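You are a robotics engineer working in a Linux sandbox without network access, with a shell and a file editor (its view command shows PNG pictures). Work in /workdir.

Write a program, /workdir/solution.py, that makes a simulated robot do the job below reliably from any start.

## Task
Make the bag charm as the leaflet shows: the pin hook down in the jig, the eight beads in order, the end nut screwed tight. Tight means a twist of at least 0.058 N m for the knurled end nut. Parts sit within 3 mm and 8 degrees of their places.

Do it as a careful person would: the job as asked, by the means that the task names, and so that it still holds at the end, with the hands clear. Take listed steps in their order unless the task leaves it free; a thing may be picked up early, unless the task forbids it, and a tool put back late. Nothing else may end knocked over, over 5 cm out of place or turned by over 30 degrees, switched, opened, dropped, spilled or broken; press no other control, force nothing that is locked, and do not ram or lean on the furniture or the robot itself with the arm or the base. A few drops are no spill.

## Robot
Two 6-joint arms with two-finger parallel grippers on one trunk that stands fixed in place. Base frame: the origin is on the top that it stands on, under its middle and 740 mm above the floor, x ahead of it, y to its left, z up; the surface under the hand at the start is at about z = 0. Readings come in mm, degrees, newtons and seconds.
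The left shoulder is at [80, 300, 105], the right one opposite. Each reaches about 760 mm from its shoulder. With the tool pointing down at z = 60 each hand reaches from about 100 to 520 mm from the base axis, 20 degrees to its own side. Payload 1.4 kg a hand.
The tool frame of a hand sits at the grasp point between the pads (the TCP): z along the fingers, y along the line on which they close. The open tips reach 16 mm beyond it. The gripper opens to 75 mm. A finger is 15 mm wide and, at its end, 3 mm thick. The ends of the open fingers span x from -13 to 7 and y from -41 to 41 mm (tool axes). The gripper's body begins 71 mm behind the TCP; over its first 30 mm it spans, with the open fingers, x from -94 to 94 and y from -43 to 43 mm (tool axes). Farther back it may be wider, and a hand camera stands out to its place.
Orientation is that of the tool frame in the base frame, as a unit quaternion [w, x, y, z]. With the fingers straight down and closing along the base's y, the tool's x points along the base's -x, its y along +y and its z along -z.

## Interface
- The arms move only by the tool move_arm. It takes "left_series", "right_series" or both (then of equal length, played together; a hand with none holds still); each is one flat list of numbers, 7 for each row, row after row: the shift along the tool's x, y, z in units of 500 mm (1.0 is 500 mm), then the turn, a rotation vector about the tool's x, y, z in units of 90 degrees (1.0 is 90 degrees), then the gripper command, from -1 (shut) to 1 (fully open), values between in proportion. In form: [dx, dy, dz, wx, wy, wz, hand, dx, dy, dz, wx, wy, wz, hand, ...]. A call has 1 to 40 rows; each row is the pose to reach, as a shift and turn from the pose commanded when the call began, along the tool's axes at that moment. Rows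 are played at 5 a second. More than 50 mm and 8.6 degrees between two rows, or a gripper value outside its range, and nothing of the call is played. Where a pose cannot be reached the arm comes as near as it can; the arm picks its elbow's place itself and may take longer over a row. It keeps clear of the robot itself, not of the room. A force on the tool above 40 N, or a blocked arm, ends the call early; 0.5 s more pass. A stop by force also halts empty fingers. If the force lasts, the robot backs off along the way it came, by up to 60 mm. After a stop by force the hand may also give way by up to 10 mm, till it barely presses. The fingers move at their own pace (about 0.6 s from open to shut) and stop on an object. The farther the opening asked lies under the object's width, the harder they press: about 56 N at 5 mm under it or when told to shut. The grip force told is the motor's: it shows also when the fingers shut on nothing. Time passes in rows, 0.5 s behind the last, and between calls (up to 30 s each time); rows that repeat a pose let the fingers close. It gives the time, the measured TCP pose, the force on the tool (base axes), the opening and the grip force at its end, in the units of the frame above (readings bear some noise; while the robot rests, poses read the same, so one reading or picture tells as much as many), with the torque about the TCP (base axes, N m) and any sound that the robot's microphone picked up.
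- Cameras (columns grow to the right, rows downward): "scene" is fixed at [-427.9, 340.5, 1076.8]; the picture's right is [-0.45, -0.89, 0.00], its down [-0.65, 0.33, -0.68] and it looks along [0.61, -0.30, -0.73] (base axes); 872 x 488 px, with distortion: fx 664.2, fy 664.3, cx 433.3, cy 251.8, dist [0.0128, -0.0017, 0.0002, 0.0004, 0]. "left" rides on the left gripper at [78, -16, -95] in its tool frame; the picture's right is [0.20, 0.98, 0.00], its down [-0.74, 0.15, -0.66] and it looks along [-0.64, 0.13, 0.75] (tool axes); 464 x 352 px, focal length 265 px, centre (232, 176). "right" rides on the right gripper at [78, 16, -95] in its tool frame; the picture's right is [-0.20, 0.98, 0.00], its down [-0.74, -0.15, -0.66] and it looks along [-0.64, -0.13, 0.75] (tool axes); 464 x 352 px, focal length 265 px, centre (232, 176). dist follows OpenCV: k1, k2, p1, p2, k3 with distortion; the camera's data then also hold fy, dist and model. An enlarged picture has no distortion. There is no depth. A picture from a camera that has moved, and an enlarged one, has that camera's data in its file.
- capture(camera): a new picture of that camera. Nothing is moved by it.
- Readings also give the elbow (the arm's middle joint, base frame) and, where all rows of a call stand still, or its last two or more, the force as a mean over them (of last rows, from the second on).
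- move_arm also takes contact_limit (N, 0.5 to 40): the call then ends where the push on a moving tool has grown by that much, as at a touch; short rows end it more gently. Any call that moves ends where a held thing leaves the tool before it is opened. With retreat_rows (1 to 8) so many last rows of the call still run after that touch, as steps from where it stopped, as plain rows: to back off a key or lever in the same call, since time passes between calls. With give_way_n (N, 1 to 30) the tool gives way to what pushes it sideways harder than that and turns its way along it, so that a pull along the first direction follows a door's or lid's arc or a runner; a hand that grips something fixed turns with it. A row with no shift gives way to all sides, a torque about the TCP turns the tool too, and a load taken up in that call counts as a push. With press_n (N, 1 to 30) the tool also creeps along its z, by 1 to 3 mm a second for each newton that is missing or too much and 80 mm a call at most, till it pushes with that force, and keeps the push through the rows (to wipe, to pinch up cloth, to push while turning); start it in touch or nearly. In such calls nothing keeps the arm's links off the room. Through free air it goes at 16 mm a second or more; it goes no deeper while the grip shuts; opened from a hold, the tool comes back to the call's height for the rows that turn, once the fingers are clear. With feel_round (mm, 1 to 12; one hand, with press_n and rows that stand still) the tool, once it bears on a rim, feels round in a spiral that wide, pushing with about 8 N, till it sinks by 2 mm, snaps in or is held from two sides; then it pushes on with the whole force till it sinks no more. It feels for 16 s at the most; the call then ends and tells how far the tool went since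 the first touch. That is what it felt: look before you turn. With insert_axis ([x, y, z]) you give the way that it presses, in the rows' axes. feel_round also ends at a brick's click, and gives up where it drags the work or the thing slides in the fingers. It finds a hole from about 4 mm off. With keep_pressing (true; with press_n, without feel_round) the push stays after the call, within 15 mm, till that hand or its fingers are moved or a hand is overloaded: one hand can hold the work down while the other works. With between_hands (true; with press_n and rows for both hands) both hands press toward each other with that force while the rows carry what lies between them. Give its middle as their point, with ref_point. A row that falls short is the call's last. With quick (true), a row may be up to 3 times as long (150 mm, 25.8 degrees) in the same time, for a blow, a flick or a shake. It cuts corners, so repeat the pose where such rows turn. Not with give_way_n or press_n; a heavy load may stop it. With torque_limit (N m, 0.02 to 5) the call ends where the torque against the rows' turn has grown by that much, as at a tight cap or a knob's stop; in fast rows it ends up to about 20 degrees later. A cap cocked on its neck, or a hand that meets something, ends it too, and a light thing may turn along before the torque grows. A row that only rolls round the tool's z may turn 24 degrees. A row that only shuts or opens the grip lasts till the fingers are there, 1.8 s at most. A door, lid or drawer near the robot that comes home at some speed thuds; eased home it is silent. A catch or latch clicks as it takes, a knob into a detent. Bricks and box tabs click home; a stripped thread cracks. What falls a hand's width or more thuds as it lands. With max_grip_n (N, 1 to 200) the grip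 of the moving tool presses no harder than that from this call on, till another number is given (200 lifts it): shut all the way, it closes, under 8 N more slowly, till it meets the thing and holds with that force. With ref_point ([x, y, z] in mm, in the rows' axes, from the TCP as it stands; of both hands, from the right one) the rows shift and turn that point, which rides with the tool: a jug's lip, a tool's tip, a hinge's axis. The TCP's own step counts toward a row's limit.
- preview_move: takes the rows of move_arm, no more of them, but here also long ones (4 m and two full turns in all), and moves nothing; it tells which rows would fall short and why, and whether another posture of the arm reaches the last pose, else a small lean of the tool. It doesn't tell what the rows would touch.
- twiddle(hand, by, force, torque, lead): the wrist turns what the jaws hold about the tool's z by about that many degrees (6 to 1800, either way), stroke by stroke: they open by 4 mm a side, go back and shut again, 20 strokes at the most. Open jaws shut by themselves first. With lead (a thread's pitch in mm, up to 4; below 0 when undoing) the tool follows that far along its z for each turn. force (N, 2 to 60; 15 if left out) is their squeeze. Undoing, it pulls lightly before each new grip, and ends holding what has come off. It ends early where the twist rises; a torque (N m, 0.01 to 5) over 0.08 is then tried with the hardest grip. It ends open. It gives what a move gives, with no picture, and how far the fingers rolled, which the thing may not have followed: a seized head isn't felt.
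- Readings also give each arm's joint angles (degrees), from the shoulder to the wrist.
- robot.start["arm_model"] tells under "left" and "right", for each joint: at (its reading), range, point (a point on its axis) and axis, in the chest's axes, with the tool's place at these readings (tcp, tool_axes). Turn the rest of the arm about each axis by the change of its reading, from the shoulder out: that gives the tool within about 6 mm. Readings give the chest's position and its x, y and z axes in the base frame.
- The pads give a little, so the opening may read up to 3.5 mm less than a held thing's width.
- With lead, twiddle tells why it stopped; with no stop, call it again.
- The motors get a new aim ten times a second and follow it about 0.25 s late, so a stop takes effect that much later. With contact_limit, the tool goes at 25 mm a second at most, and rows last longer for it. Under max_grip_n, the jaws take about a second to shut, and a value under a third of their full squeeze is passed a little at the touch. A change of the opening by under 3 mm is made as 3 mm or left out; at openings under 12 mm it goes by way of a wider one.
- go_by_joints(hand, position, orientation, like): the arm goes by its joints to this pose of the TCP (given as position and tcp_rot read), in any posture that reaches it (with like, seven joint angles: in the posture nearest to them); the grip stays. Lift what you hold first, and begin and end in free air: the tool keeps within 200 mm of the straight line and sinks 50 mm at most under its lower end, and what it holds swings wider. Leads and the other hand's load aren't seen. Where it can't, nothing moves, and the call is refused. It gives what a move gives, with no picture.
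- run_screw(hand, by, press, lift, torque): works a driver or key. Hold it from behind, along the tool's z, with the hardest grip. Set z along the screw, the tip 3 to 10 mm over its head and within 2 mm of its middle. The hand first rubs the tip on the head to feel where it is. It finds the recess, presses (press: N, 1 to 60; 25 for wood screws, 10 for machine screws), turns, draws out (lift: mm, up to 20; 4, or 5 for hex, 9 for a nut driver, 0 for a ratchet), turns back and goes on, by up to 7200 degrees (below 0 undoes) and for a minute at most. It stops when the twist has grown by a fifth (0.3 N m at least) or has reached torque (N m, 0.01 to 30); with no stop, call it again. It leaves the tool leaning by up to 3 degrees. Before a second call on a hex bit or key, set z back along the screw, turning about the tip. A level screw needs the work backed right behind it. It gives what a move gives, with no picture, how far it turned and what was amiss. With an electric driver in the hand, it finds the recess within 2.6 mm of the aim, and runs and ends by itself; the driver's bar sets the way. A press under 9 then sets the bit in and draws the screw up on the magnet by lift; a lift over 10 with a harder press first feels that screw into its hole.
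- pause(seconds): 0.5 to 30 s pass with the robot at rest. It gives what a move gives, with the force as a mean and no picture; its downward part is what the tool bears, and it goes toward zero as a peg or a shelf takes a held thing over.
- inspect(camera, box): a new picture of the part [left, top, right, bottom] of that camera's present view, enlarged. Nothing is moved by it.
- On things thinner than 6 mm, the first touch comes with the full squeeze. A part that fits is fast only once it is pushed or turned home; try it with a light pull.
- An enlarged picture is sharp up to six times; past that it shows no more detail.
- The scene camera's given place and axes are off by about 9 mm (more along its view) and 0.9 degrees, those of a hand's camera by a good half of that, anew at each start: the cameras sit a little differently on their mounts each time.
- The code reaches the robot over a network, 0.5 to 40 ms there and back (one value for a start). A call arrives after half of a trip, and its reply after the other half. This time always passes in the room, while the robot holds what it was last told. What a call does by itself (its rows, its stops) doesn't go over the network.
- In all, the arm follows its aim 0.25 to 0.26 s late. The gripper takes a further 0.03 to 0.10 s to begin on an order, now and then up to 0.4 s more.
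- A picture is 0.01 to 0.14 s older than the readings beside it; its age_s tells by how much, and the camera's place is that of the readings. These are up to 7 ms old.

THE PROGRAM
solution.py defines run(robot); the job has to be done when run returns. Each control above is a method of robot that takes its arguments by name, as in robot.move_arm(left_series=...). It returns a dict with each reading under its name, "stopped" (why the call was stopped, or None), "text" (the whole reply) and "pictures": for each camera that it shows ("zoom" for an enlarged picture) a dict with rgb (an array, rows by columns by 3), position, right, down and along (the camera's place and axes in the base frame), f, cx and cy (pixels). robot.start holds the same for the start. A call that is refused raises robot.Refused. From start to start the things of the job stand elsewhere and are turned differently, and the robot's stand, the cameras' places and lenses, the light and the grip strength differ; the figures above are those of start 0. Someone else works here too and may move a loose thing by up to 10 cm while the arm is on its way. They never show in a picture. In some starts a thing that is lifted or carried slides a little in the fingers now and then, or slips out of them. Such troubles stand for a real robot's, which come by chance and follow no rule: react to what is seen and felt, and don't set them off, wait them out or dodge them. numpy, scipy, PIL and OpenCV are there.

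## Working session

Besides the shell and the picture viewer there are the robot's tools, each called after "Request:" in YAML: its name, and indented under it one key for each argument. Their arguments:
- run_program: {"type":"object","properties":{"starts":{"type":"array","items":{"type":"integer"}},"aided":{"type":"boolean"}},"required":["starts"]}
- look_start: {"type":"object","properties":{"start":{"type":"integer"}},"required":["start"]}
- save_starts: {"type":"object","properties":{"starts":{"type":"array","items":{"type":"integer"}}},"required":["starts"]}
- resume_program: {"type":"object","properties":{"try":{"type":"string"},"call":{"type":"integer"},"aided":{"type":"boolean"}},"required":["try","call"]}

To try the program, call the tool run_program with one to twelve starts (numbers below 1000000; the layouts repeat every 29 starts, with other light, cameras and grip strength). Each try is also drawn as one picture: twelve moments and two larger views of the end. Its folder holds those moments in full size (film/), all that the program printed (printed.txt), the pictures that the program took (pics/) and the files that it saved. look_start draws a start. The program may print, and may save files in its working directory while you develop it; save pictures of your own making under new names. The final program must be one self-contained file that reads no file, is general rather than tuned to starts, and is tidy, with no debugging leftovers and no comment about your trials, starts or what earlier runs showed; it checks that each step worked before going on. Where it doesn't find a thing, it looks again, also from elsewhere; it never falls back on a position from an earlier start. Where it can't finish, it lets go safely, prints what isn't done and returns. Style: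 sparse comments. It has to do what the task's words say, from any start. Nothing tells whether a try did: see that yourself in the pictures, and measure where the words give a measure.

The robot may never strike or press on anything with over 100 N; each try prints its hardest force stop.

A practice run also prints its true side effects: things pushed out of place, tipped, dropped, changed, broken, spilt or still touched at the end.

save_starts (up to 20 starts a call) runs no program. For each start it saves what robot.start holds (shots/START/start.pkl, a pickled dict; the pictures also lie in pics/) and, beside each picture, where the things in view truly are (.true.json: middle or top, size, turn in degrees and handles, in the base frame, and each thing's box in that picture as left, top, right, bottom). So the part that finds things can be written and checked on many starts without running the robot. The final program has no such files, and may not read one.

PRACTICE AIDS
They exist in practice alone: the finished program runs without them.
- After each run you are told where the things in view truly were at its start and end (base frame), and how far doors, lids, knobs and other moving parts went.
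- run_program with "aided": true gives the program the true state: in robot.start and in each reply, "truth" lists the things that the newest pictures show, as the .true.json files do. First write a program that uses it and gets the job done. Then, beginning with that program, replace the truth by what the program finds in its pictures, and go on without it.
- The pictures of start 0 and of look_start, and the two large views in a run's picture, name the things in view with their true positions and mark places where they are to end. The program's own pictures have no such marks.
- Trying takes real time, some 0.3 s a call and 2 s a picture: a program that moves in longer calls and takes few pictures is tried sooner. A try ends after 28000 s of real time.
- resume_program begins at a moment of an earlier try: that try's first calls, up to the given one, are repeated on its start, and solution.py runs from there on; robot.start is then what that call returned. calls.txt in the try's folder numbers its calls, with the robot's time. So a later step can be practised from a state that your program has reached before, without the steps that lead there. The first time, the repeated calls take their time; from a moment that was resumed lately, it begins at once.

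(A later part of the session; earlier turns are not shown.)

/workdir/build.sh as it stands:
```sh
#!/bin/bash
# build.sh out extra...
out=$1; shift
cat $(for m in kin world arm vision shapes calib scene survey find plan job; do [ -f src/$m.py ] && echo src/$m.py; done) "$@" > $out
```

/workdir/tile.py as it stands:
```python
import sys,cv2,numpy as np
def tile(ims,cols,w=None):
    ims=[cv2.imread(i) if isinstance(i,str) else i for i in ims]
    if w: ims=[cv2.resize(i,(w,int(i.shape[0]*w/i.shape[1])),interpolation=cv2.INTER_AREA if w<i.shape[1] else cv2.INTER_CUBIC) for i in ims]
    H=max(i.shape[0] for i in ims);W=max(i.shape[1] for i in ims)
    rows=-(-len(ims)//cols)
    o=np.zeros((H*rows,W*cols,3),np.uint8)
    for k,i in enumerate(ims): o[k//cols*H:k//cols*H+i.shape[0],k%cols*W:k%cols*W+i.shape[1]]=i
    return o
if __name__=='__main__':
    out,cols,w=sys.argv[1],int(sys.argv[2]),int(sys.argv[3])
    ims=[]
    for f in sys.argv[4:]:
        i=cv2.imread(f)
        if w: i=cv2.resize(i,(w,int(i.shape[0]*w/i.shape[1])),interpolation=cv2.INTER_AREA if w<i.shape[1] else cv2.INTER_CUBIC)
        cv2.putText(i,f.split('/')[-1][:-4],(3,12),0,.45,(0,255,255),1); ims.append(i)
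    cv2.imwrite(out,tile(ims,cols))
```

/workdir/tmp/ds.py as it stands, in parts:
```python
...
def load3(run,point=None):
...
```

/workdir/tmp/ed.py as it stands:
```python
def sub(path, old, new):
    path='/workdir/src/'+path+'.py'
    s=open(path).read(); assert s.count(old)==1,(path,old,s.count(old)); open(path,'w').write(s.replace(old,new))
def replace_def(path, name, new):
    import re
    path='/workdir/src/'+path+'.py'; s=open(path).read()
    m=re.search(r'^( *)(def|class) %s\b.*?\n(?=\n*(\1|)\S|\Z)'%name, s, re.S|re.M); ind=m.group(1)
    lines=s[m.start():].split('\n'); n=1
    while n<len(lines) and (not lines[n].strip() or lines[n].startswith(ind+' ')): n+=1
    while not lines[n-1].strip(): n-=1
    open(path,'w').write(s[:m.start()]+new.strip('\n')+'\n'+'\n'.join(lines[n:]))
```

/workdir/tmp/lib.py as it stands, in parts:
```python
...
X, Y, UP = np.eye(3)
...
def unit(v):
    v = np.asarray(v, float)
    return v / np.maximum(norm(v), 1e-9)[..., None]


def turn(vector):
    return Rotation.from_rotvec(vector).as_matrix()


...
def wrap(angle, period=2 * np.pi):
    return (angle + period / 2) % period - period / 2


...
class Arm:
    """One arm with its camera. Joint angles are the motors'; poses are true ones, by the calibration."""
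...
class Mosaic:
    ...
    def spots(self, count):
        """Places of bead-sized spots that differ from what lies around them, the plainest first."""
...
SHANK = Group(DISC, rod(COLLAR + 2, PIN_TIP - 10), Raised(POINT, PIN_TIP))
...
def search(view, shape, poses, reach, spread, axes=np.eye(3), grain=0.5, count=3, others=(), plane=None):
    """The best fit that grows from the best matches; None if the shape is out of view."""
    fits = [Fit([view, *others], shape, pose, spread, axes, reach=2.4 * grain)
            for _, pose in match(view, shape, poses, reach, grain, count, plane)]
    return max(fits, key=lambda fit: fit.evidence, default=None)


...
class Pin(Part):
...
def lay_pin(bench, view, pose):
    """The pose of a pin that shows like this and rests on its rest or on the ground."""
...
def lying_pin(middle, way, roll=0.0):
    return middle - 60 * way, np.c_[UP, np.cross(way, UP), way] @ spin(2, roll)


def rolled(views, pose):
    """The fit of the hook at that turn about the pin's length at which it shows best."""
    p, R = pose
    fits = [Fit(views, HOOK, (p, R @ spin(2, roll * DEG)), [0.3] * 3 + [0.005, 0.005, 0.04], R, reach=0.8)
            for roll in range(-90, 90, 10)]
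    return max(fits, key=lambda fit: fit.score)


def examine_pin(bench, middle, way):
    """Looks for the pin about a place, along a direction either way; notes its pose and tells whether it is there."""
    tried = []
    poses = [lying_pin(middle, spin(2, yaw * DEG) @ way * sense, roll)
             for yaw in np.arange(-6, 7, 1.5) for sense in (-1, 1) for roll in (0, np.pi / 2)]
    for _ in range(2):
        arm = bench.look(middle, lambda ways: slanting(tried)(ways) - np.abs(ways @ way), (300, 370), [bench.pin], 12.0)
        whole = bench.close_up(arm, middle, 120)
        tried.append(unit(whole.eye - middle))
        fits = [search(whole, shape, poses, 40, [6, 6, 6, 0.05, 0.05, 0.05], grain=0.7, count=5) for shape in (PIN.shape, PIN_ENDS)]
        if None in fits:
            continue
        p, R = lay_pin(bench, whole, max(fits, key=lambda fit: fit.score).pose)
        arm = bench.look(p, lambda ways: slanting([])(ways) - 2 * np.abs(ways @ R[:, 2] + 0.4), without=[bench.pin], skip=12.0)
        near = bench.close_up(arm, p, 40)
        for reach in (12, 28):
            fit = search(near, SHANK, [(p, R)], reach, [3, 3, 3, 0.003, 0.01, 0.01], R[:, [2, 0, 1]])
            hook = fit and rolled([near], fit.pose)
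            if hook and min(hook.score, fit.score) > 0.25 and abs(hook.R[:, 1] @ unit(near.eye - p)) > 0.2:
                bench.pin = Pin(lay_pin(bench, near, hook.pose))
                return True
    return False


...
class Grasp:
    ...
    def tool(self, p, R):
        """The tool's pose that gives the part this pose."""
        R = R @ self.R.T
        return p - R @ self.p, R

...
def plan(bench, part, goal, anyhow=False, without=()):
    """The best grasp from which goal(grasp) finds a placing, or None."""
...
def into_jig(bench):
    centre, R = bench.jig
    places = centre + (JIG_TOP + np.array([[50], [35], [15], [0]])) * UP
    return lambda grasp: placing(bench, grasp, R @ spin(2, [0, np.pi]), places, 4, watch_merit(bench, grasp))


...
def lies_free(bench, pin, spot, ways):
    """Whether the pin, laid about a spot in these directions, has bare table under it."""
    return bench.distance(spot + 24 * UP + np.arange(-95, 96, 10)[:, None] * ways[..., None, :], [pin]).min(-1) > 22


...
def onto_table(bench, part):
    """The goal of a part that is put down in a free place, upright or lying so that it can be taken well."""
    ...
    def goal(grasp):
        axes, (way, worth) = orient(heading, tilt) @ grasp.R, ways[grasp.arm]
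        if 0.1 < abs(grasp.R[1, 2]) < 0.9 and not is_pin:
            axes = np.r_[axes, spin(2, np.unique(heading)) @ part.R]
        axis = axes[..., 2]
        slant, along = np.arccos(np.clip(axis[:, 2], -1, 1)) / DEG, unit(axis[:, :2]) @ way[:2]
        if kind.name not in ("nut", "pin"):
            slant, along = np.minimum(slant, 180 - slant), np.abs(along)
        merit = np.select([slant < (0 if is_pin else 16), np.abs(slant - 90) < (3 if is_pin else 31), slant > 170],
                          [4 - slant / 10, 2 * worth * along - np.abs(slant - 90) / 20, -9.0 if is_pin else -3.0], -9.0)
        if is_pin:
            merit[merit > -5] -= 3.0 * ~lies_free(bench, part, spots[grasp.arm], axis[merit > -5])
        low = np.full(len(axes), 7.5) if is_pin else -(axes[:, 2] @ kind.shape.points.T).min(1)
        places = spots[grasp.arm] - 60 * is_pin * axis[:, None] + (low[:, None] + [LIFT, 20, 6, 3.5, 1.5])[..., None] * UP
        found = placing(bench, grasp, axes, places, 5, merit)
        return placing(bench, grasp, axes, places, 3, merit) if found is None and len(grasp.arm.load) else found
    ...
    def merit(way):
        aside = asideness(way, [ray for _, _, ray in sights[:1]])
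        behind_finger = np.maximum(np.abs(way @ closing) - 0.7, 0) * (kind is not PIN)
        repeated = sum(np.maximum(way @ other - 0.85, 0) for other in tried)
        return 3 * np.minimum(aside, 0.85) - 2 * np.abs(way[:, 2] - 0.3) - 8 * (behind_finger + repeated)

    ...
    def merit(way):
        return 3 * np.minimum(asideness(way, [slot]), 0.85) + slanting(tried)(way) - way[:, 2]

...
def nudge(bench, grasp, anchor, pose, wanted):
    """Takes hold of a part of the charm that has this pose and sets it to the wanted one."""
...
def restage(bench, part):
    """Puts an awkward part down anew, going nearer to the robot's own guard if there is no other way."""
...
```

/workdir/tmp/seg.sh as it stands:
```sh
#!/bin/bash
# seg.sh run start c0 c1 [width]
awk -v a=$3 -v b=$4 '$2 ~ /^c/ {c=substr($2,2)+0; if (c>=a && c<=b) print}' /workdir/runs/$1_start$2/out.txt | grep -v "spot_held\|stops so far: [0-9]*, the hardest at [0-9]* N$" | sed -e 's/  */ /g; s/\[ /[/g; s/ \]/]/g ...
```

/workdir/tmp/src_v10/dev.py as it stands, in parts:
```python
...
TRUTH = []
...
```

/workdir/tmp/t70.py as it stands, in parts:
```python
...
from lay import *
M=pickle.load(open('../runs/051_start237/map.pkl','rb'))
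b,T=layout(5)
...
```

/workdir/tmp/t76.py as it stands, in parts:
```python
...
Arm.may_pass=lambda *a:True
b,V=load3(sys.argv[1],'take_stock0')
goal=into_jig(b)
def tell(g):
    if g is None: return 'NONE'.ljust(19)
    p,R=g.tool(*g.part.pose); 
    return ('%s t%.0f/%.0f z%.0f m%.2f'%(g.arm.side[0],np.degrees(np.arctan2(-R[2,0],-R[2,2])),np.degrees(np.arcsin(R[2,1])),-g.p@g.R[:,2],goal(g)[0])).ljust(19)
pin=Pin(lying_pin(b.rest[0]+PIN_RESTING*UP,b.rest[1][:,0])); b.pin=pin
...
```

```bash
cd /workdir && PYTHONPATH=tmp python - <<'E'
from ed import *
sub('plan','''        if is_pin:
            merit[merit > -5] -= 3.0 * ~lies_free(bench, part, spots[grasp.arm], axis[merit > -5])
''','''        if is_pin:      # the flatter its hook lies the better
            merit[merit > -5] += 6 * abs(grasp.R[1, 0]) - 3.0 * ~lies_free(bench, part, spots[grasp.arm], axis[merit > -5])
''')
E
export OMP_NUM_THREADS=1 OPENBLAS_NUM_THREADS=1 && ./build.sh tmp/lib.py && cd tmp && cat > t77.py <<'E'
from ds import *
Arm.may_pass=lambda *a:True
def tell(g):
    if g is None: return 'NONE'
    p,R=g.tool(*g.part.pose); 
    return ('%s t%.0f/%.0f z%.0f'%(g.arm.side[0],np.degrees(np.arctan2(-R[2,0],-R[2,2])),np.degrees(np.arcsin(R[2,1])),-g.p@g.R[:,2]))
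def roll(pin): return np.degrees(wrap(np.arctan2(-pin.R[2,1],pin.R[2,0]),np.pi))
for run in sys.argv[1:]:
    b,V=load3(run,'take_stock0'); goal=into_jig(b)
    v=[v for v in V if v.tag=='examine_pin'][:2]
    import re
    line=[l for l in open(glob.glob('../runs/'+run.replace('_','_start'))[0]+'/out.txt') if 'plan(pin@' in l][0]
    nums=np.array(re.findall(r'-?\d+\.?\d*',line.split('pin@')[1].split(')')[0]),float); p,way=nums[:3],unit(nums[3:6]*[1,1,0])
    b.pin=Pin(rolled([v[1]],lying_pin(p+60*way,way)).pose); b.pin.p=p
    fit=search(v[1],SHANK,[b.pin.pose],12,[3,3,3,.003,.01,.01],b.pin.R[:,[2,0,1]]); b.pin=Pin(lay_pin(b,v[1],rolled([v[1]],fit.pose).pose))
    for i in range(4):
        g=plan(b,b.pin,goal); print(run,'roll %.0f'%roll(b.pin),b.pin.p.round(),tell(g),flush=True)
        if g: break
        G=onto_table(b,b.pin); g=plan(b,b.pin,G,True); r=G(g); print('   stage',tell(g),flush=True)
        R=turn(.03*np.cross(UP,r[1][:,2]))@r[1]; b.pin=Pin((r[3]*[1,1,0]+6*UP,R))
E
ls ../runs | grep -E "^0(2[6-9]|[345])" | awk -F'start' '{ if ($2%29==0 || $2%29==11) print }' | tr '\n' ' '; (python t77.py 046_243 > o_b.txt 2>&1 &); python t77.py 052_348 043_203; cat o_b.txt
```

```text
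026_start0 026_start11 028_start11 043_start203 045_start214 046_start243 050_start243 052_start348 052_348 roll 16 [476. -79.  22.] NONE
   stage r t-0/56 z34
052_348 roll -40 [ 229. -445.    6.] r t-32/0 z42
043_203 roll 14 [477. -79.  22.] NONE
   stage r t-0/54 z34
043_203 roll -40 [ 356. -504.    6.] r t-32/0 z42
046_243 roll -0 [490. 126.  22.] NONE
   stage r t10/50 z34
046_243 roll -50 [ 415. -297.    6.] r t-27/0 z41
```

```bash
cd /workdir && PYTHONPATH=tmp python - <<'E'
from ed import *
sub('plan','''        if is_pin:      # the flatter its hook lies the better
            merit[merit > -5] += 6 * abs(grasp.R[1, 0]) - 3.0 * ~lies_free(bench, part, spots[grasp.arm], axis[merit > -5])
''','''        if is_pin:      # each time its hook comes to lie a little flatter
            flatter = 8 * abs(grasp.R[1, 0]) - 12 * min(abs(part.R[2] @ grasp.R[1]), 0.6) ** 2
            merit[merit > -5] += flatter - 3.0 * ~lies_free(bench, part, spots[grasp.arm], axis[merit > -5])
''')
E
export OMP_NUM_THREADS=1 OPENBLAS_NUM_THREADS=1 && ./build.sh tmp/lib.py && cd tmp; (python t77.py 046_243 045_214 > o_b.txt 2>&1 &); python t77.py 052_348 043_203; sleep 30; cat o_b.txt
```

```text
052_348 roll 16 [476. -79.  22.] NONE
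   stage r t-30/4 z46
052_348 roll 20 [ 229. -445.    6.] r t-32/-0 z42
043_203 roll 14 [477. -79.  22.] NONE
   stage r t-35/6 z60
043_203 roll 20 [ 344. -495.    6.] r t-27/-0 z41
046_243 roll -0 [490. 126.  22.] NONE
   stage r t10/50 z34
046_243 roll -50 [ 415. -297.    6.] r t-27/0 z41
045_214 roll -33 [494. 128.  22.] NONE
   stage r t35/17 z29
045_214 roll -50 [ 372. -280.    6.] r t-7/0 z67
```

```bash
cd /workdir && PYTHONPATH=tmp python - <<'E'
from ed import *
sub('plan','12 * min(abs(part.R[2] @ grasp.R[1]), 0.6) ** 2','12 * (part.R[2] @ grasp.R[1]) ** 2')
E
export OMP_NUM_THREADS=1 OPENBLAS_NUM_THREADS=1 && ./build.sh tmp/lib.py && cd tmp; (python t77.py 046_243 045_214 > o_b.txt 2>&1 &); cd ..; tmp/seg.sh 052 353 490 580 170 | grep -v spot_held | head -70; sleep 45; cat tmp/o_b.txt
```

```text
 637 c490 measure(grasp(left hp[-3.3 0. 13.7] axis[-0.56 0.02 -0.83] open36) [283.51 98.54 184.07] 30 (,([283.51 98.54 180.07],arr))) -> ([283.55 98.99 201.51],arr)
 637 c490 align(grasp(left hp[-0.9 -0.2 10.6] axis[-0.5 -0. -0.87] open36) [283.51 98.54 201.07] arr [283.51 98.54 184.07] 30 (,([283.51 98.54 180.07],arr))) -> arr
 640 c493 go left [275.1 105. 203.4] err [1.1 0.3 0.6] F [-1.5, 0.6, -2.1] open 18.9
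 641 c495 measure(grasp(left hp[-3.6 0.3 13.6] axis[-0.56 0.03 -0.83] open36) [283.51 98.54 184.07] 30 (,([283.51 98.54 180.07],arr))) -> ([283.73 98.12 194.38],arr)
 641 c495 align(grasp(left hp[-3.6 0.3 13.6] axis[-0.56 0.03 -0.83] open36) [283.51 98.54 194.07] arr [283.51 98.54 184.07] 30 (,([283.51 98.54 180.07],arr))) -> arr
 643 c496 go left [276. 105.7 192.6] err [-0.4 1.1 -0.9] F [-1.2, -0.1, 1.2] open 18.9
 646 c497 go left [276. 105.7 172.6] err [0.5 -0.9 0.2] F [-0.1, -1.1, 1.4] open 18.9
 646 c497 lower(grasp(left hp[-3.2 -0.8 13.7] axis[-0.56 0.02 -0.83] open36) ([283.51 98.54 183.07],[283.51 98.54 163.07]) arr) -> True
 647 c498 beside_pin(grasp(left hp[-3.2 -0.8 13.7] axis[-0.56 0.02 -0.83] open36)) -> False
 651 c499 go left [276. 105.7 126.1] err [0.8 -0.6 0.2] F [-0.8, 1.6, -0.7] open 18.9
 654 c503 confirm(white@[283.5 98.5 115.6] z[0. -0. 1.]) -> fit([283.5 98.4 115.8] z[0.01 -0. 1.] s0.59 e47 sh1.00)
 654 c504 TRUTH charm [280 100 93] y90 t0
 654 c504 checkpoint thread6
 654 c504 STEP thread purple
 657 c507 examine(purple@[129.8 204.4 8.7] z[0. 0. 1.]) -> True
 657 c507 plan(purple@[129.6 205.7 8.5] z[-0. -0. -1.]) -> grasp(left hp[-1.5 0. 11.] axis[-0.42 0. 0.91] open33)
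 661 c510 refit(purple@[129.6 205.7 8.5] z[-0. -0. -1.] (v281)) -> None
 663 c513 go left [138.8 205.3 32.7] err [0. 0.1 -0.1] F [1.2, -0.7, -0.8] open 34.7
 663 c514 refit(purple@[129.3 206.7 8.5] z[0. 0. -1.] (v281,v282)) -> None
 664 c515 go left [134. 205.8 19.7] err [0.1 0.4 0.1] F [0.6, 0.0, 2.3] open 34.7
 665 c516 shut left 25 -> 16.6
 667 c518 take(grasp(left hp[-1.5 0. 11.] axis[-0.42 0. 0.91] open33)) -> None
 670 c519 carry(grasp(left hp[-2.4 -0.8 10.5] axis[-0.42 -0. 0.91] open33)) -> (arr,[283.51 98.54 134.07])
 671 c520 go left [282.7 100.8 211.1] err [0.1 0.2 0.2] F [1.5, 0.4, 2.0] open 16.6
 675 c524 measure(grasp(left hp[-2.4 -0.8 10.5] axis[-0.42 -0. 0.91] open33) [283.51 98.54 184.07] 30 (,([283.51 98.54 180.07],arr))) -> ([284.92 99.72 200.75],arr)
 676 c525 align(grasp(left hp[-2.4 -0.8 10.5] axis[-0.42 -0. 0.91] open33) [283.51 98.54 200.57] arr [283.51 98.54 184.07] 30 (,([283.51 98.54 180.07],arr))) TROUBLE a po
 676 c525 MISHAP thread a pose is out of reach
 676 c525 STEP traced
 677 c526 handy_way(left [404.4 139.41 0.] purple@[130.8 206.3 9.1] z[0. 0. -1.]) -> ([0.91 -0.42 -0.],1.00)
 677 c526 handy_way(right [155.77 -36.89 0.] purple@[130.8 206.3 9.1] z[0. 0. -1.]) -> ([0.34 0.94 -0.],1.00)
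 681 c527 carry(grasp(left hp[-3.3 -2.1 10.1] axis[-0.4 -0. 0.91] open33)) -> (arr,[404.4 139.41 10.19])
 683 c529 go left [402.7 141.2 20.7] err [-0.5 -0.2 0.2] F [0.2, 0.2, 1.0] open 16.6
 685 c532 put_down(grasp(left hp[-3.3 -2.1 10.1] axis[-0.4 -0. 0.91] open33)) -> None
 685 c532 let_go() -> None
 686 c533 park(left) -> None
 688 c534 park(right) -> None
 692 c538 stance(1.80) -> ([283.41 98.74 33.68],arr)
 692 c538 straighten() -> None
 692 c538 recover() -> None
 693 c539 TRUTH charm [280 100 93] y90 t0
 693 c539 checkpoint traced6
 693 c539 STEP thread purple
 696 c541 examine(purple@[404.4 139.4 10.2] z[-0. -0.02 -1.]) -> True
 697 c541 plan(purple@[400.9 136.9 8.5] z[-0. -0. -1.]) -> grasp(left hp[-0.5 0. 11.] axis[0.5 0. 0.87] open33)
 700 c544 refit(purple@[400.9 136.9 8.5] z[-0. -0. -1.] (v289)) -> None
 702 c547 go left [387.9 138.6 30.8] err [-0.4 0.2 0.1] F [2.7, -0.9, 0.4] open 32.0
 702 c548 refit(purple@[401. 135.5 8.5] z[0. 0. -1.] (v289,v290)) -> None
 704 c551 go left [396.7 136.6 16.8] err [-0.3 0.1 -0.6] F [0.7, -1.5, 3.5] open 32.0
 705 c552 shut left 25 -> 16.6
 706 c554 take(grasp(left hp[-0.5 0. 11.] axis[0.5 0. 0.87] open33)) -> None
 710 c555 carry(grasp(left hp[0.1 0.3 10.2] axis[0.51 0. 0.86] open33)) -> (arr,[283.51 98.54 134.07])
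 712 c557 go left [278.5 98.2 209.4] err [-0.2 -0.5 0.1] F [-0.2, -1.6, -0.1] open 16.6
 716 c560 measure(grasp(left hp[0.1 0.3 10.2] axis[0.51 0. 0.86] open33) [283.51 98.54 184.07] 30 (,([283.51 98.54 180.07],arr))) -> ([285.02 98.35 200.03],arr)
 719 c563 go left [277.1 97.8 210.2] err [-0.1 0. -0.7] F [-0.3, -0.8, 1.2] open 16.6
 720 c565 measure(grasp(left hp[-1.1 0.6 11.6] axis[0.47 -0. 0.88] open33) [283.51 98.54 184.07] 30 (,([283.51 98.54 180.07],arr))) -> ([281.83 98.02 199.93],arr)
 722 c568 go left [278.3 98.3 210.] err [1.1 1. -0.1] F [1.2, -1.8, 2.2] open 16.6
 725 c571 measure(grasp(left hp[0.2 0. 10.8] axis[0.5 -0.01 0.86] open33) [283.51 98.54 184.07] 30 (,([283.51 98.54 180.07],arr))) -> ([284.78 99.8 200.88],arr)
 727 c574 go left [278.1 98. 209.6] err [-0.6 -0.1 -1.2] F [0.5, -0.1, -1.0] open 16.6
 732 c579 measure(grasp(left hp[-0.2 0.3 10.5] axis[0.5 -0.01 0.86] open33) [283.51 98.54 184.07] 30 (,([283.51 98.54 180.07],arr))) -> ([284.3 99.36 199.03],arr)
046_243 roll -0 [490. 126.  22.] NONE
   stage r t35/20 z29
046_243 roll -20 [ 372. -280.    6.] r t-12/-0 z69
045_214 roll -33 [494. 128.  22.] NONE
   stage r t35/17 z29
045_214 roll -50 [ 372. -280.    6.] r t-7/0 z67
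```

```bash
cd /workdir && ./build.sh solution.py src/dev.py src/full.py && python -c "import ast;ast.parse(open('solution.py').read())"
```

```text
(no output)
```

Request:
run_program:
  starts: [302,330,327,305,319,329]
  aided: true

```text
start 302: the program ran to its end; ended at 1275 s after 969 calls; force stops 0; side effects: none; picture: runs/053_start302/film.png
truly, at the start (base frame, mm): charm pin middle [361.0, -185.0, 22.0], turned -8.0 degrees; gold disc bead middle [132.0, 411.0, 5.0], turned 100.0 degrees; teal barrel bead middle [280.0, -182.0, 20.0], turned -33.0 degrees; white round bead middle [318.0, 228.0, 9.0], turned 135.0 degrees; large orange bead middle [109.0, -3.0, 12.0], turned 31.0 degrees; white round bead middle [239.0, -285.0, 9.0], turned 36.0 degrees; purple cube bead middle [52.0, 72.0, 9.0], turned 9.0 degrees; teal barrel bead middle [267.0, 4.0, 10.0], turned -29.0 degrees; gold disc bead middle [329.0, 142.0, 5.0], turned 58.0 degrees; knurled end nut middle [284.0, -289.0, 8.0], turned 2.0 degrees; pin rest middle [361.0, -188.0, 13.0], turned -98.0 degrees; green cube bead middle [235.0, 295.0, 19.0], turned -90.0 degrees; bead board middle [205.0, 240.0, 8.0], turned -90.0 degrees; pink round bead middle [253.0, -137.0, 19.0], turned -90.0 degrees; bead board middle [223.0, -137.0, 8.0], turned -90.0 degrees; sealed bead jar middle [630.0, 440.0, 40.0], turned -81.0 degrees
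truly, at the end (base frame, mm): gold disc bead middle [180.0, 51.0, 166.0], turned 129.0 degrees; teal barrel bead middle [180.0, 51.0, 152.0], turned 0.0 degrees; white round bead middle [180.0, 51.0, 75.0], turned 49.0 degrees; large orange bead middle [181.0, 51.0, 95.0], turned 132.0 degrees; white round bead middle [180.0, 51.0, 116.0], turned 46.0 degrees; purple cube bead middle [180.0, 51.0, 133.0], turned -3.0 degrees; teal barrel bead middle [181.0, 50.0, 56.0], turned -41.0 degrees; gold disc bead middle [180.0, 50.0, 42.0], turned 15.0 degrees; green cube bead middle [235.0, 295.0, 19.0], turned -90.0 degrees; bead board middle [205.0, 240.0, 8.0], turned -90.0 degrees; bead board middle [223.0, -137.0, 8.0], turned -90.0 degrees; pink round bead middle [253.0, -137.0, 19.0], turned -90.0 degrees; pin rest middle [361.0, -188.0, 13.0], turned -98.0 degrees
The charm is made.

start 330: the program ran to its end; ended at 1179 s after 958 calls; force stops 0; side effects: none; picture: runs/053_start330/film.png
truly, at the start (base frame, mm): charm pin middle [546.0, 113.0, 22.0], turned 79.0 degrees; gold disc bead middle [269.0, 100.0, 5.0], turned 39.0 degrees; teal barrel bead middle [312.0, -113.0, 10.0], turned -106.0 degrees; white round bead middle [6.0, -94.0, 9.0], turned -153.0 degrees; large orange bead middle [692.0, 38.0, 12.0], turned 165.0 degrees; white round bead middle [695.0, -63.0, 9.0], turned 175.0 degrees; purple cube bead middle [338.0, 91.0, 9.0], turned -41.0 degrees; teal barrel bead middle [407.0, 94.0, 10.0], turned 12.0 degrees; gold disc bead middle [286.0, -14.0, 7.0], turned 142.0 degrees; knurled end nut middle [437.0, -85.0, 8.0], turned -79.0 degrees; leaflet middle [439.0, 336.0, 133.0], turned -16.0 degrees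; pin rest middle [550.0, 112.0, 13.0], turned -11.0 degrees; pink round bead middle [540.0, 35.0, 19.0], turned 0.0 degrees; bead board middle [540.0, 5.0, 8.0], turned 0.0 degrees; bead board middle [160.0, 5.0, 8.0], turned 0.0 degrees; black barrel bead middle [160.0, -25.0, 20.0], turned 0.0 degrees
truly, at the end (base frame, mm): charm pin middle [350.0, -20.0, 93.0], turned 179.0 degrees; gold disc bead middle [350.0, -20.0, 42.0], turned 26.0 degrees; teal barrel bead middle [350.0, -20.0, 56.0], turned -104.0 degrees; white round bead middle [350.0, -20.0, 75.0], turned -160.0 degrees; large orange bead middle [351.0, -20.0, 95.0], turned 90.0 degrees; white round bead middle [350.0, -20.0, 116.0], turned -140.0 degrees; purple cube bead middle [350.0, -20.0, 133.0], turned -1.0 degrees; teal barrel bead middle [350.0, -20.0, 152.0], turned 7.0 degrees; gold disc bead middle [350.0, -20.0, 166.0], turned 23.0 degrees; knurled end nut middle [350.0, -20.0, 178.0], turned -148.0 degrees; leaflet middle [439.0, 336.0, 133.0], turned -16.0 degrees; green cube bead middle [105.0, 35.0, 19.0], turned 0.0 degrees; sealed bead jar middle [-40.0, 430.0, 40.0], turned 9.0 degrees; bead board middle [160.0, 5.0, 8.0], turned 0.0 degrees; black barrel bead middle [160.0, -25.0, 20.0], turned 0.0 degrees; pin rest middle [550.0, 112.0, 13.0], turned -11.0 degrees
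The charm is made.

start 327: the program ran to its end; ended at 1466 s after 1211 calls; force stops 0; side effects: none; picture: runs/053_start327/film.png
truly, at the start (base frame, mm): charm pin middle [328.0, -303.0, 22.0], turned 0.0 degrees; gold disc bead middle [304.0, -134.0, 5.0], turned 22.0 degrees; teal barrel bead middle [251.0, -154.0, 10.0], turned -70.0 degrees; white round bead middle [389.0, 20.0, 9.0], turned -146.0 degrees; large orange bead middle [91.0, -158.0, 12.0], turned 115.0 degrees; white round bead middle [101.0, -88.0, 9.0], turned -111.0 degrees; purple cube bead middle [90.0, -44.0, 9.0], turned 175.0 degrees; teal barrel bead middle [107.0, 33.0, 10.0], turned -175.0 degrees; gold disc bead middle [366.0, -118.0, 5.0], turned 90.0 degrees; knurled end nut middle [22.0, -197.0, 8.0], turned 11.0 degrees; pin rest middle [329.0, -306.0, 13.0], turned -90.0 degrees; leaflet middle [550.0, -214.0, 133.0], turned -94.0 degrees; pink round bead middle [235.0, -290.0, 19.0], turned -90.0 degrees; bead board middle [205.0, -290.0, 8.0], turned -90.0 degrees; sealed bead jar middle [630.0, 290.0, 40.0], turned -81.0 degrees; green cube bead middle [235.0, 145.0, 19.0], turned -90.0 degrees
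truly, at the end (base frame, mm): gold disc bead middle [180.0, -100.0, 41.0], turned 128.0 degrees; teal barrel bead middle [180.0, -100.0, 152.0], turned -125.0 degrees; white round bead middle [180.0, -100.0, 75.0], turned -66.0 degrees; large orange bead middle [179.0, -100.0, 95.0], turned 162.0 degrees; white round bead middle [180.0, -100.0, 116.0], turned -174.0 degrees; purple cube bead middle [180.0, -100.0, 133.0], turned 89.0 degrees; teal barrel bead middle [180.0, -99.0, 56.0], turned 75.0 degrees; gold disc bead middle [180.0, -100.0, 166.0], turned -174.0 degrees; knurled end nut middle [180.0, -100.0, 178.0], turned -121.0 degrees; pink round bead middle [235.0, -290.0, 19.0], turned -90.0 degrees; bead board middle [205.0, -290.0, 8.0], turned -90.0 degrees; pin rest middle [329.0, -306.0, 13.0], turned -90.0 degrees; black barrel bead middle [175.0, 90.0, 20.0], turned -90.0 degrees; bead board middle [205.0, 90.0, 8.0], turned -90.0 degrees
The charm is made.

start 305: the program ran to its end; ended at 996 s after 780 calls; force stops 0; side effects: none; picture: runs/053_start305/film.png
truly, at the start (base frame, mm): charm pin middle [453.0, 4.0, 22.0], turned 3.0 degrees; gold disc bead middle [439.0, 362.0, 5.0], turned -137.0 degrees; teal barrel bead middle [339.0, 196.0, 10.0], turned -154.0 degrees; white round bead middle [401.0, 223.0, 9.0], turned -136.0 degrees; large orange bead middle [274.0, -197.0, 12.0], turned 174.0 degrees; white round bead middle [136.0, 205.0, 9.0], turned -152.0 degrees; purple cube bead middle [486.0, 241.0, 9.0], turned -97.0 degrees; teal barrel bead middle [183.0, 152.0, 10.0], turned -109.0 degrees; gold disc bead middle [467.0, 123.0, 5.0], turned -52.0 degrees; knurled end nut middle [163.0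, -93.0, 7.0], turned 138.0 degrees; bead board middle [305.0, 340.0, 8.0], turned -90.0 degrees; green cube bead middle [335.0, 395.0, 19.0], turned -90.0 degrees; leaflet middle [648.0, 218.0, 133.0], turned -89.0 degrees; pink round bead middle [282.0, -40.0, 19.0], turned -111.0 degrees; pin rest middle [454.0, 1.0, 13.0], turned -87.0 degrees; bead board middle [254.0, -30.0, 8.0], turned -111.0 degrees
truly, at the end (base frame, mm): charm pin middle [280.0, 150.0, 93.0], turned 88.0 degrees; gold disc bead middle [281.0, 151.0, 166.0], turned 98.0 degrees; teal barrel bead middle [280.0, 151.0, 56.0], turned -102.0 degrees; white round bead middle [281.0, 150.0, 75.0], turned -85.0 degrees; large orange bead middle [281.0, 150.0, 95.0], turned -146.0 degrees; white round bead middle [280.0, 151.0, 116.0], turned 123.0 degrees; purple cube bead middle [280.0, 150.0, 133.0], turned -91.0 degrees; teal barrel bead middle [281.0, 151.0, 152.0], turned -158.0 degrees; gold disc bead middle [280.0, 151.0, 41.0], turned -5.0 degrees; knurled end nut middle [280.0, 151.0, 178.0], turned 138.0 degrees; black barrel bead middle [275.0, 340.0, 20.0], turned -90.0 degrees; green cube bead middle [335.0, 395.0, 19.0], turned -90.0 degrees; bead board middle [305.0, 340.0, 8.0], turned -90.0 degrees
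The charm is made.

start 319: the program ran to its end; ended at 1454 s after 1017 calls; force stops 0; side effects: none; picture: runs/053_start319/film.png
truly, at the start (base frame, mm): charm pin middle [513.0, -126.0, 22.0], turned 42.0 degrees; gold disc bead middle [297.0, 64.0, 5.0], turned 33.0 degrees; teal barrel bead middle [367.0, -44.0, 10.0], turned 24.0 degrees; white round bead middle [341.0, 99.0, 9.0], turned -124.0 degrees; large orange bead middle [261.0, 36.0, 12.0], turned 29.0 degrees; white round bead middle [153.0, -82.0, 9.0], turned 107.0 degrees; purple cube bead middle [248.0, 176.0, 9.0], turned -154.0 degrees; teal barrel bead middle [287.0, -13.0, 10.0], turned 165.0 degrees; gold disc bead middle [379.0, -306.0, 5.0], turned 104.0 degrees; knurled end nut middle [142.0, -144.0, 8.0], turned 174.0 degrees; bead board middle [385.0, -166.0, 8.0], turned -45.0 degrees; pink round bead middle [407.0, -145.0, 19.0], turned -45.0 degrees; leaflet middle [399.0, 274.0, 133.0], turned -52.0 degrees; pin rest middle [516.0, -128.0, 13.0], turned -48.0 degrees; green cube bead middle [99.0, 163.0, 19.0], turned -45.0 degrees; bead board middle [117.0, 103.0, 8.0], turned -45.0 degrees
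truly, at the end (base frame, mm): charm pin middle [233.0, -49.0, 93.0], turned 133.0 degrees; gold disc bead middle [233.0, -49.0, 41.0], turned 45.0 degrees; teal barrel bead middle [233.0, -49.0, 152.0], turned 4.0 degrees; white round bead middle [234.0, -49.0, 75.0], turned -119.0 degrees; large orange bead middle [233.0, -49.0, 95.0], turned -27.0 degrees; white round bead middle [234.0, -49.0, 116.0], turned 64.0 degrees; purple cube bead middle [234.0, -49.0, 133.0], turned -138.0 degrees; teal barrel bead middle [234.0, -49.0, 56.0], turned 101.0 degrees; gold disc bead middle [233.0, -49.0, 166.0], turned 39.0 degrees; knurled end nut middle [233.0, -49.0, 178.0], turned -42.0 degrees; sealed bead jar middle [276.0, 544.0, 40.0], turned -36.0 degrees; leaflet middle [399.0, 274.0, 133.0], turned -52.0 degrees; green cube bead middle [99.0, 163.0, 19.0], turned -45.0 degrees; bead board middle [117.0, 103.0, 8.0], turned -45.0 degrees; bead board middle [385.0, -166.0, 8.0], turned -45.0 degrees; black barrel bead middle [95.0, 81.0, 20.0], turned -45.0 degrees
The charm is made.

start 329: the program ran to its end; ended at 1229 s after 980 calls; force stops 0; side effects: none; picture: runs/053_start329/film.png
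truly, at the start (base frame, mm): charm pin middle [470.0, -172.0, 22.0], turned 3.0 degrees; gold disc bead middle [278.0, 391.0, 5.0], turned -173.0 degrees; teal barrel bead middle [344.0, 86.0, 10.0], turned 19.0 degrees; white round bead middle [424.0, 271.0, 9.0], turned 164.0 degrees; large orange bead middle [385.0, -26.0, 12.0], turned -145.0 degrees; white round bead middle [472.0, 91.0, 9.0], turned -99.0 degrees; purple cube bead middle [369.0, 22.0, 9.0], turned 125.0 degrees; teal barrel bead middle [147.0, 330.0, 10.0], turned 22.0 degrees; gold disc bead middle [291.0, -97.0, 15.0], turned 177.0 degrees; knurled end nut middle [393.0, 112.0, 8.0], turned 31.0 degrees; green cube bead middle [335.0, 295.0, 19.0], turned -90.0 degrees; bead board middle [305.0, 240.0, 8.0], turned -90.0 degrees; black barrel bead middle [275.0, 240.0, 20.0], turned -90.0 degrees; pin rest middle [470.0, -175.0, 13.0], turned -87.0 degrees; bead board middle [292.0, -162.0, 8.0], turned -71.0 degrees; leaflet middle [626.0, 68.0, 133.0], turned -87.0 degrees
truly, at the end (base frame, mm): charm pin middle [280.0, 51.0, 93.0], turned 92.0 degrees; gold disc bead middle [279.0, 50.0, 166.0], turned 130.0 degrees; teal barrel bead middle [279.0, 51.0, 56.0], turned -35.0 degrees; white round bead middle [279.0, 50.0, 75.0], turned 126.0 degrees; large orange bead middle [280.0, 51.0, 95.0], turned -121.0 degrees; white round bead middle [280.0, 50.0, 116.0], turned -63.0 degrees; purple cube bead middle [280.0, 51.0, 133.0], turned 179.0 degrees; teal barrel bead middle [280.0, 51.0, 152.0], turned 111.0 degrees; gold disc bead middle [280.0, 51.0, 42.0], turned -153.0 degrees; knurled end nut middle [280.0, 51.0, 178.0], turned -103.0 degrees; green cube bead middle [335.0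, 295.0, 19.0], turned -90.0 degrees; black barrel bead middle [275.0, 240.0, 20.0], turned -90.0 degrees; bead board middle [305.0, 240.0, 8.0], turned -90.0 degrees; bead board middle [292.0, -162.0, 8.0], turned -71.0 degrees; pink round bead middle [320.0, -152.0, 19.0], turned -71.0 degrees
The charm is made.
```

```bash
cd /workdir; cat > tmp/chk.sh <<'E'
#!/bin/bash
for d in /workdir/runs/$1_start*; do echo == ${d##*/} L$(( ${d##*start} % 29 )) $(tail -1 $d/out.txt) restage $(grep -c "restage(" $d/out.txt) nudge $(grep -c "nudge(" $d/out.txt) strokes $(grep -c "MEAN" $d/out.txt); grep -E "MISHAP|TEXT" $d/out.txt | grep -vE "click|TEXT pause|twist" | cut -c1-${2:-170} | head -${3:-8}; grep TRUTH $d/out.txt | tail -1 | cut -c1-150; grep MEAN $d/out.txt | awk '{printf "%s ",$4}'; echo; done
E
chmod +x tmp/chk.sh; tmp/chk.sh 053
```

```text
== 053_start302 L12 1640 c969 END rss 573.296 cpu 200.261014241 restage 1 nudge 1 strokes 23
 924 c655 MISHAP thread the gold part stays 3.1 mm off its line
1640 c969 TRUTH charm [180  51  93] y88 t1 | purple [180  51 133] y-3 t1 | knurled [180  52 178] y-37 t1
0.05 0.06 0.07 0.06 0.03 0.03 0.08 0.08 0.05 0.02 0.02 0.11 0.02 0.02 0.01 0.03 0.01 0.03 0.10 0.07 0.16 0.20 0.19 
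== 053_start305 L15 1479 c780 END rss 471.388 cpu 102.035123808 restage 0 nudge 0 strokes 30
1479 c780 TRUTH charm [280 150  93] y88 t0 | purple [280 150 133] y-91 t0 | knurled [280 151 178] y138 t0
0.05 0.04 0.08 0.03 0.07 0.05 0.05 0.06 0.09 0.04 0.03 0.01 0.01 0.03 0.01 0.02 0.03 0.05 0.09 0.10 0.13 0.15 0.14 0.14 0.16 0.15 0.14 0.16 0.14 0.18 
== 053_start319 L0 2152 c1017 END rss 486.964 cpu 177.586863122 restage 2 nudge 3 strokes 44
 246 c161 MISHAP stand_pin the fingers did not shut on the pin part
2152 c1017 TRUTH charm [233 -49  93] y133 t0 | purple [234 -49 133] y-138 t0 | knurled [233 -49 178] y-42 t0
0.02 0.03 0.07 0.06 0.06 0.06 0.05 0.03 0.06 0.09 -0.05 0.08 0.06 0.05 0.08 0.04 0.02 0.02 0.03 0.04 0.05 0.14 0.04 0.08 0.17 0.13 0.15 0.15 0.12 0.20 0.16 0.17 0.15 0.17 0.13 0.14 0.15 0.16 0.16 0.16 0.16 0.17 0.15 0.14 
== 053_start327 L8 1863 c1211 END rss 451.848 cpu 276.937507078 restage 1 nudge 2 strokes 25
1863 c1211 TRUTH purple [ 180 -100  133] y89 t0 | knurled [ 180 -100  178] y-121 t0
0.10 0.03 0.06 0.04 0.03 0.04 0.05 0.04 0.07 0.04 -0.01 0.07 0.05 0.03 0.04 0.02 0.04 0.04 0.03 0.04 0.11 0.16 0.17 0.21 0.19 
== 053_start329 L10 1610 c980 END rss 455.108 cpu 152.840275647 restage 1 nudge 3 strokes 26
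 668 c528 MISHAP thread the teal part is not where it was
1610 c980 TRUTH charm [280  51  93] y92 t0 | purple [280  51 133] y179 t0 | knurled [280  51 178] y-103 t0
0.02 0.05 0.04 0.04 0.09 0.05 0.07 0.05 0.07 0.07 0.09 0.04 0.03 0.04 0.03 0.02 0.03 0.01 0.02 0.13 0.14 0.15 0.16 0.13 0.19 0.20 
== 053_start330 L11 1504 c958 END rss 470.672 cpu 143.578656667 restage 3 nudge 3 strokes 27
 494 c394 MISHAP thread the arms are in each other's way
1504 c958 TRUTH charm [350 -20  93] y179 t0 | purple [350 -20 133] y-1 t0 | knurled [350 -20 178] y-148 t0
0.06 0.04 0.05 0.07 0.09 0.07 0.08 0.09 0.08 0.07 0.04 0.03 0.07 0.02 0.04 -0.01 0.04 0.03 0.10 0.18 0.14 0.12 0.11 0.14 0.14 0.15 0.22 
```

```bash
cd /workdir && tmp/seg.sh 053 319 143 200 190 | grep -v -E "handy|park" | head -40; echo; tmp/seg.sh 053 302 595 660 170 | grep -E "go |measure|plan|MISHAP" | cut -c1-60,100-190 | head -40
```

```text
 174 c143 TRUTH 
 174 c143 checkpoint take_stock0
 174 c143 STEP stand_pin
 188 c147 examine_pin([518.35 -126.84 21.49] [-0.67 0.74 -0.]) -> True
 188 c147 find_pin() -> None
 198 c147 plan(pin@[476.3 -81.5 21.5] z[0.67 -0.74 -0.]) -> None
 202 c147 plan(pin@[45.4 -97.2 4.5] z[0.77 0.64 0.]) -> grasp(right hp[87.8 0. 46.5] axis[-0.94 0. -0.34] open19)
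 205 c147 plan(pin@[360.9 -506.5 4.5] z[0.42 0.91 0.]) -> grasp(right hp[29.7 0. 32.] axis[-0.87 0. -0.5] open19)
 226 c147 plan(pin@[476.3 -81.5 21.5] z[0.67 -0.74 -0.]) -> grasp(right hp[-44.8 0. -14.] axis[0.87 0. 0.5] open19)
 239 c150 refit(pin@[476.3 -81.5 21.5] z[0.67 -0.74 -0.] (v119)) -> None
 240 c153 go right [502.8 -107.6 44.8] err [-0.2 -0. 0.3] F [1.6, 3.0, 0.4] open 18.9
 241 c154 refit(pin@[475. -81.2 21.6] z[0.68 -0.73 0.] (v119,v120)) -> None
 243 c157 go right [505.4 -111.5 31.5] err [-0.4 -0.9 -2.] F [3.0, 2.4, -0.1] open 18.9
 244 c158 shut right 25 -> 14.1
 246 c161 take(grasp(right hp[-44.8 0. -14.] axis[0.87 0. 0.5] open19) None) TROUBLE the fingers did not shut on the pin part
 246 c161 restage(pin@[476.3 -81.5 21.5] z[0.67 -0.74 -0.]) TROUBLE the fingers did not shut on the pin part
 246 c161 MISHAP stand_pin the fingers did not shut on the pin part
 246 c161 STEP traced
 247 c162 let_go() -> None
 250 c164 recover() -> None
 251 c165 TRUTH 
 251 c165 checkpoint traced0
 251 c165 STEP stand_pin
 262 c170 examine_pin([514.24 -122.59 21.2] [0.68 -0.73 -0.]) -> True
 262 c170 find_pin() -> None
 270 c170 plan(pin@[475.8 -80.8 21.5] z[0.67 -0.74 -0.]) -> None
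 273 c170 plan(pin@[45.4 -97.2 4.5] z[0.77 0.64 0.]) -> grasp(right hp[87.8 0. 46.5] axis[-0.94 0. -0.34] open19)
 276 c170 plan(pin@[360.9 -506.5 4.5] z[0.42 0.91 0.]) -> grasp(right hp[29.7 0. 32.] axis[-0.87 0. -0.5] open19)
 289 c170 plan(pin@[475.8 -80.8 21.5] z[0.67 -0.74 -0.]) -> grasp(right hp[-44.8 0. -14.] axis[0.87 0. 0.5] open19)
 304 c173 refit(pin@[475.8 -80.8 21.5] z[0.67 -0.74 -0.] (v123)) -> None
 305 c176 go right [502.1 -107.8 44.8] err [-1. -1. -1.7] F [2.7, 4.1, 1.2] open 18.5
 306 c177 refit(pin@[474.4 -81.4 21.6] z[0.68 -0.73 0.] (v123,v124)) -> None
 307 c179 go right [507.4 -115.2 31.4] err [-0. 0.2 0.5] F [-1.3, -0.4, 0.0] open 18.5
 309 c180 shut right 25 -> 2.2
 311 c182 take(grasp(right hp[-44.8 0. -14.] axis[0.87 0. 0.5] open19) None) -> None
 318 c183 carry(grasp(right hp[-44.6 0.2 -13.2] axis[0.87 -0. 0.5] open19)) -> (arr,[343.85 -494.57 8.84])
 320 c185 go right [375.7 -462.5 19.7] err [-0.2 0.5 0.1] F [-1.0, 2.5, 2.8] open 2.2
 322 c188 put_down(grasp(right hp[-44.6 0.2 -13.2] axis[0.87 -0. 0.5] open19)) -> None
 322 c188 restage(pin@[475.8 -80.8 21.5] z[0.67 -0.74 -0.]) -> None
 331 c193 examine_pin([386.27 -452.14 9.] [0.71 0.71 0.]) -> True

 861 c596 go left [143.9 413.6 30.4] err [-0.3 0.3 -0.1] F [
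 863 c600 go left [136.8 411.8 19.2] err [-0.2 -0.2 1.1] F [
 878 c608 go left [178.2 48.2 210.5] err [0.4 0.1 0.5] F [-0
 888 c614 measure(grasp(left hp[-4.8 -0.2 13.3] axis[0.51 -030 (,([180.78 47.49 180.07],arr))) -> ([183.14 46.74 197.03],arr)
 890 c617 go left [176.5 49. 210.7] err [-0.7 -0.4 0.4] F [0
 893 c621 measure(grasp(left hp[-3.1 -0.1 14.5] axis[0.49 0.0 (,([180.78 47.49 180.07],arr))) -> ([179.78 46.69 197.16],arr)
 896 c624 go left [176.4 49.5 210.3] err [-0.1 -0.2 0.2] F [
 900 c628 measure(grasp(left hp[-3. 0.4 14.2] axis[0.52 -0.  (,([180.78 47.49 180.07],arr))) -> ([180.22 46.42 196.57],arr)
 902 c631 go left [177.2 50.5 210.6] err [-0.6 -0.3 -0.5] F 
 906 c635 measure(grasp(left hp[-3.3 1.5 14.3] axis[0.51 0.030 (,([180.78 47.49 180.07],arr))) -> ([181.2 49.32 195.71],arr)
 908 c638 go left [176.3 48.2 211.] err [-0.3 -0.6 0.3] F [0
 912 c642 measure(grasp(left hp[-3.3 -0.9 14.8] axis[0.5 0.  (,([180.78 47.49 180.07],arr))) -> ([180.06 45.66 197.3],arr)
 915 c645 go left [176.4 49.5 210.5] err [0.8 0. 0.] F [0.2,
 919 c649 measure(grasp(left hp[-3. 0.4 14.4] axis[0.51 0. -(,([180.78 47.49 180.07],arr))) -> ([181.61 46.06 196.89],arr)
 921 c651 go left [177.2 49.9 210.7] err [0.2 -0.4 -0.5] F [
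 924 c655 measure(grasp(left hp[-2.5 1.7 14.4] axis[0.44 -0.30 (,([180.78 47.49 180.07],arr))) -> ([180.39 49.55 195.54],arr)
 924 c655 MISHAP thread the gold part stays 3.1 mm off its l
```

```bash
cd /workdir && for f in runs/04[3-9]*/out.txt runs/05*/out.txt; do grep -B4 "take(.*did not shut" $f | grep -E "shut|go " | cut -c1-150 | sed "s|^|${f:5:12} |"; done; python tmp/show.py w460 053_319 119 120 124
```

```text
046_start237  334 c207       go right [ 432.5 -118.8   41.8] err [1.  0.2 0.3] F [-1.1, -0.9, 1.7] open 19.2
046_start237  336 c211       go right [ 431.1 -110.    29.3] err [-0.2  0.2 -0.6] F [2.7, -0.2, -0.2] open 19.2
046_start237  338 c212       shut right 25 -> 8.5
046_start237  339 c215  take(grasp(right hp[28.   0.  29.6] axis[-0.82  0.   -0.57] open19)) TROUBLE the fingers did not shut on the pin part
046_start241  235 c160       go right [ 308.1 -179.9   42. ] err [-0.6  0.2  0.1] F [-2.0, -0.4, 0.2] open 19.2
046_start241  238 c164       go right [ 308.8 -171.1   29.6] err [-0.   0.1 -0.4] F [-1.4, -0.1, 0.0] open 19.2
046_start241  239 c165       shut right 25 -> 8.3
046_start241  241 c168  take(grasp(right hp[28.   0.  29.6] axis[-0.82  0.   -0.57] open19)) TROUBLE the fingers did not shut on the pin part
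053_start319  240 c153       go right [ 502.8 -107.6   44.8] err [-0.2 -0.   0.3] F [1.6, 3.0, 0.4] open 18.9
053_start319  243 c157       go right [ 505.4 -111.5   31.5] err [-0.4 -0.9 -2. ] F [3.0, 2.4, -0.1] open 18.9
053_start319  244 c158       shut right 25 -> 14.1
053_start319  246 c161   take(grasp(right hp[-44.8   0.  -14. ] axis[0.87 0.   0.5 ] open19) None) TROUBLE the fingers did not shut on the pin part
```

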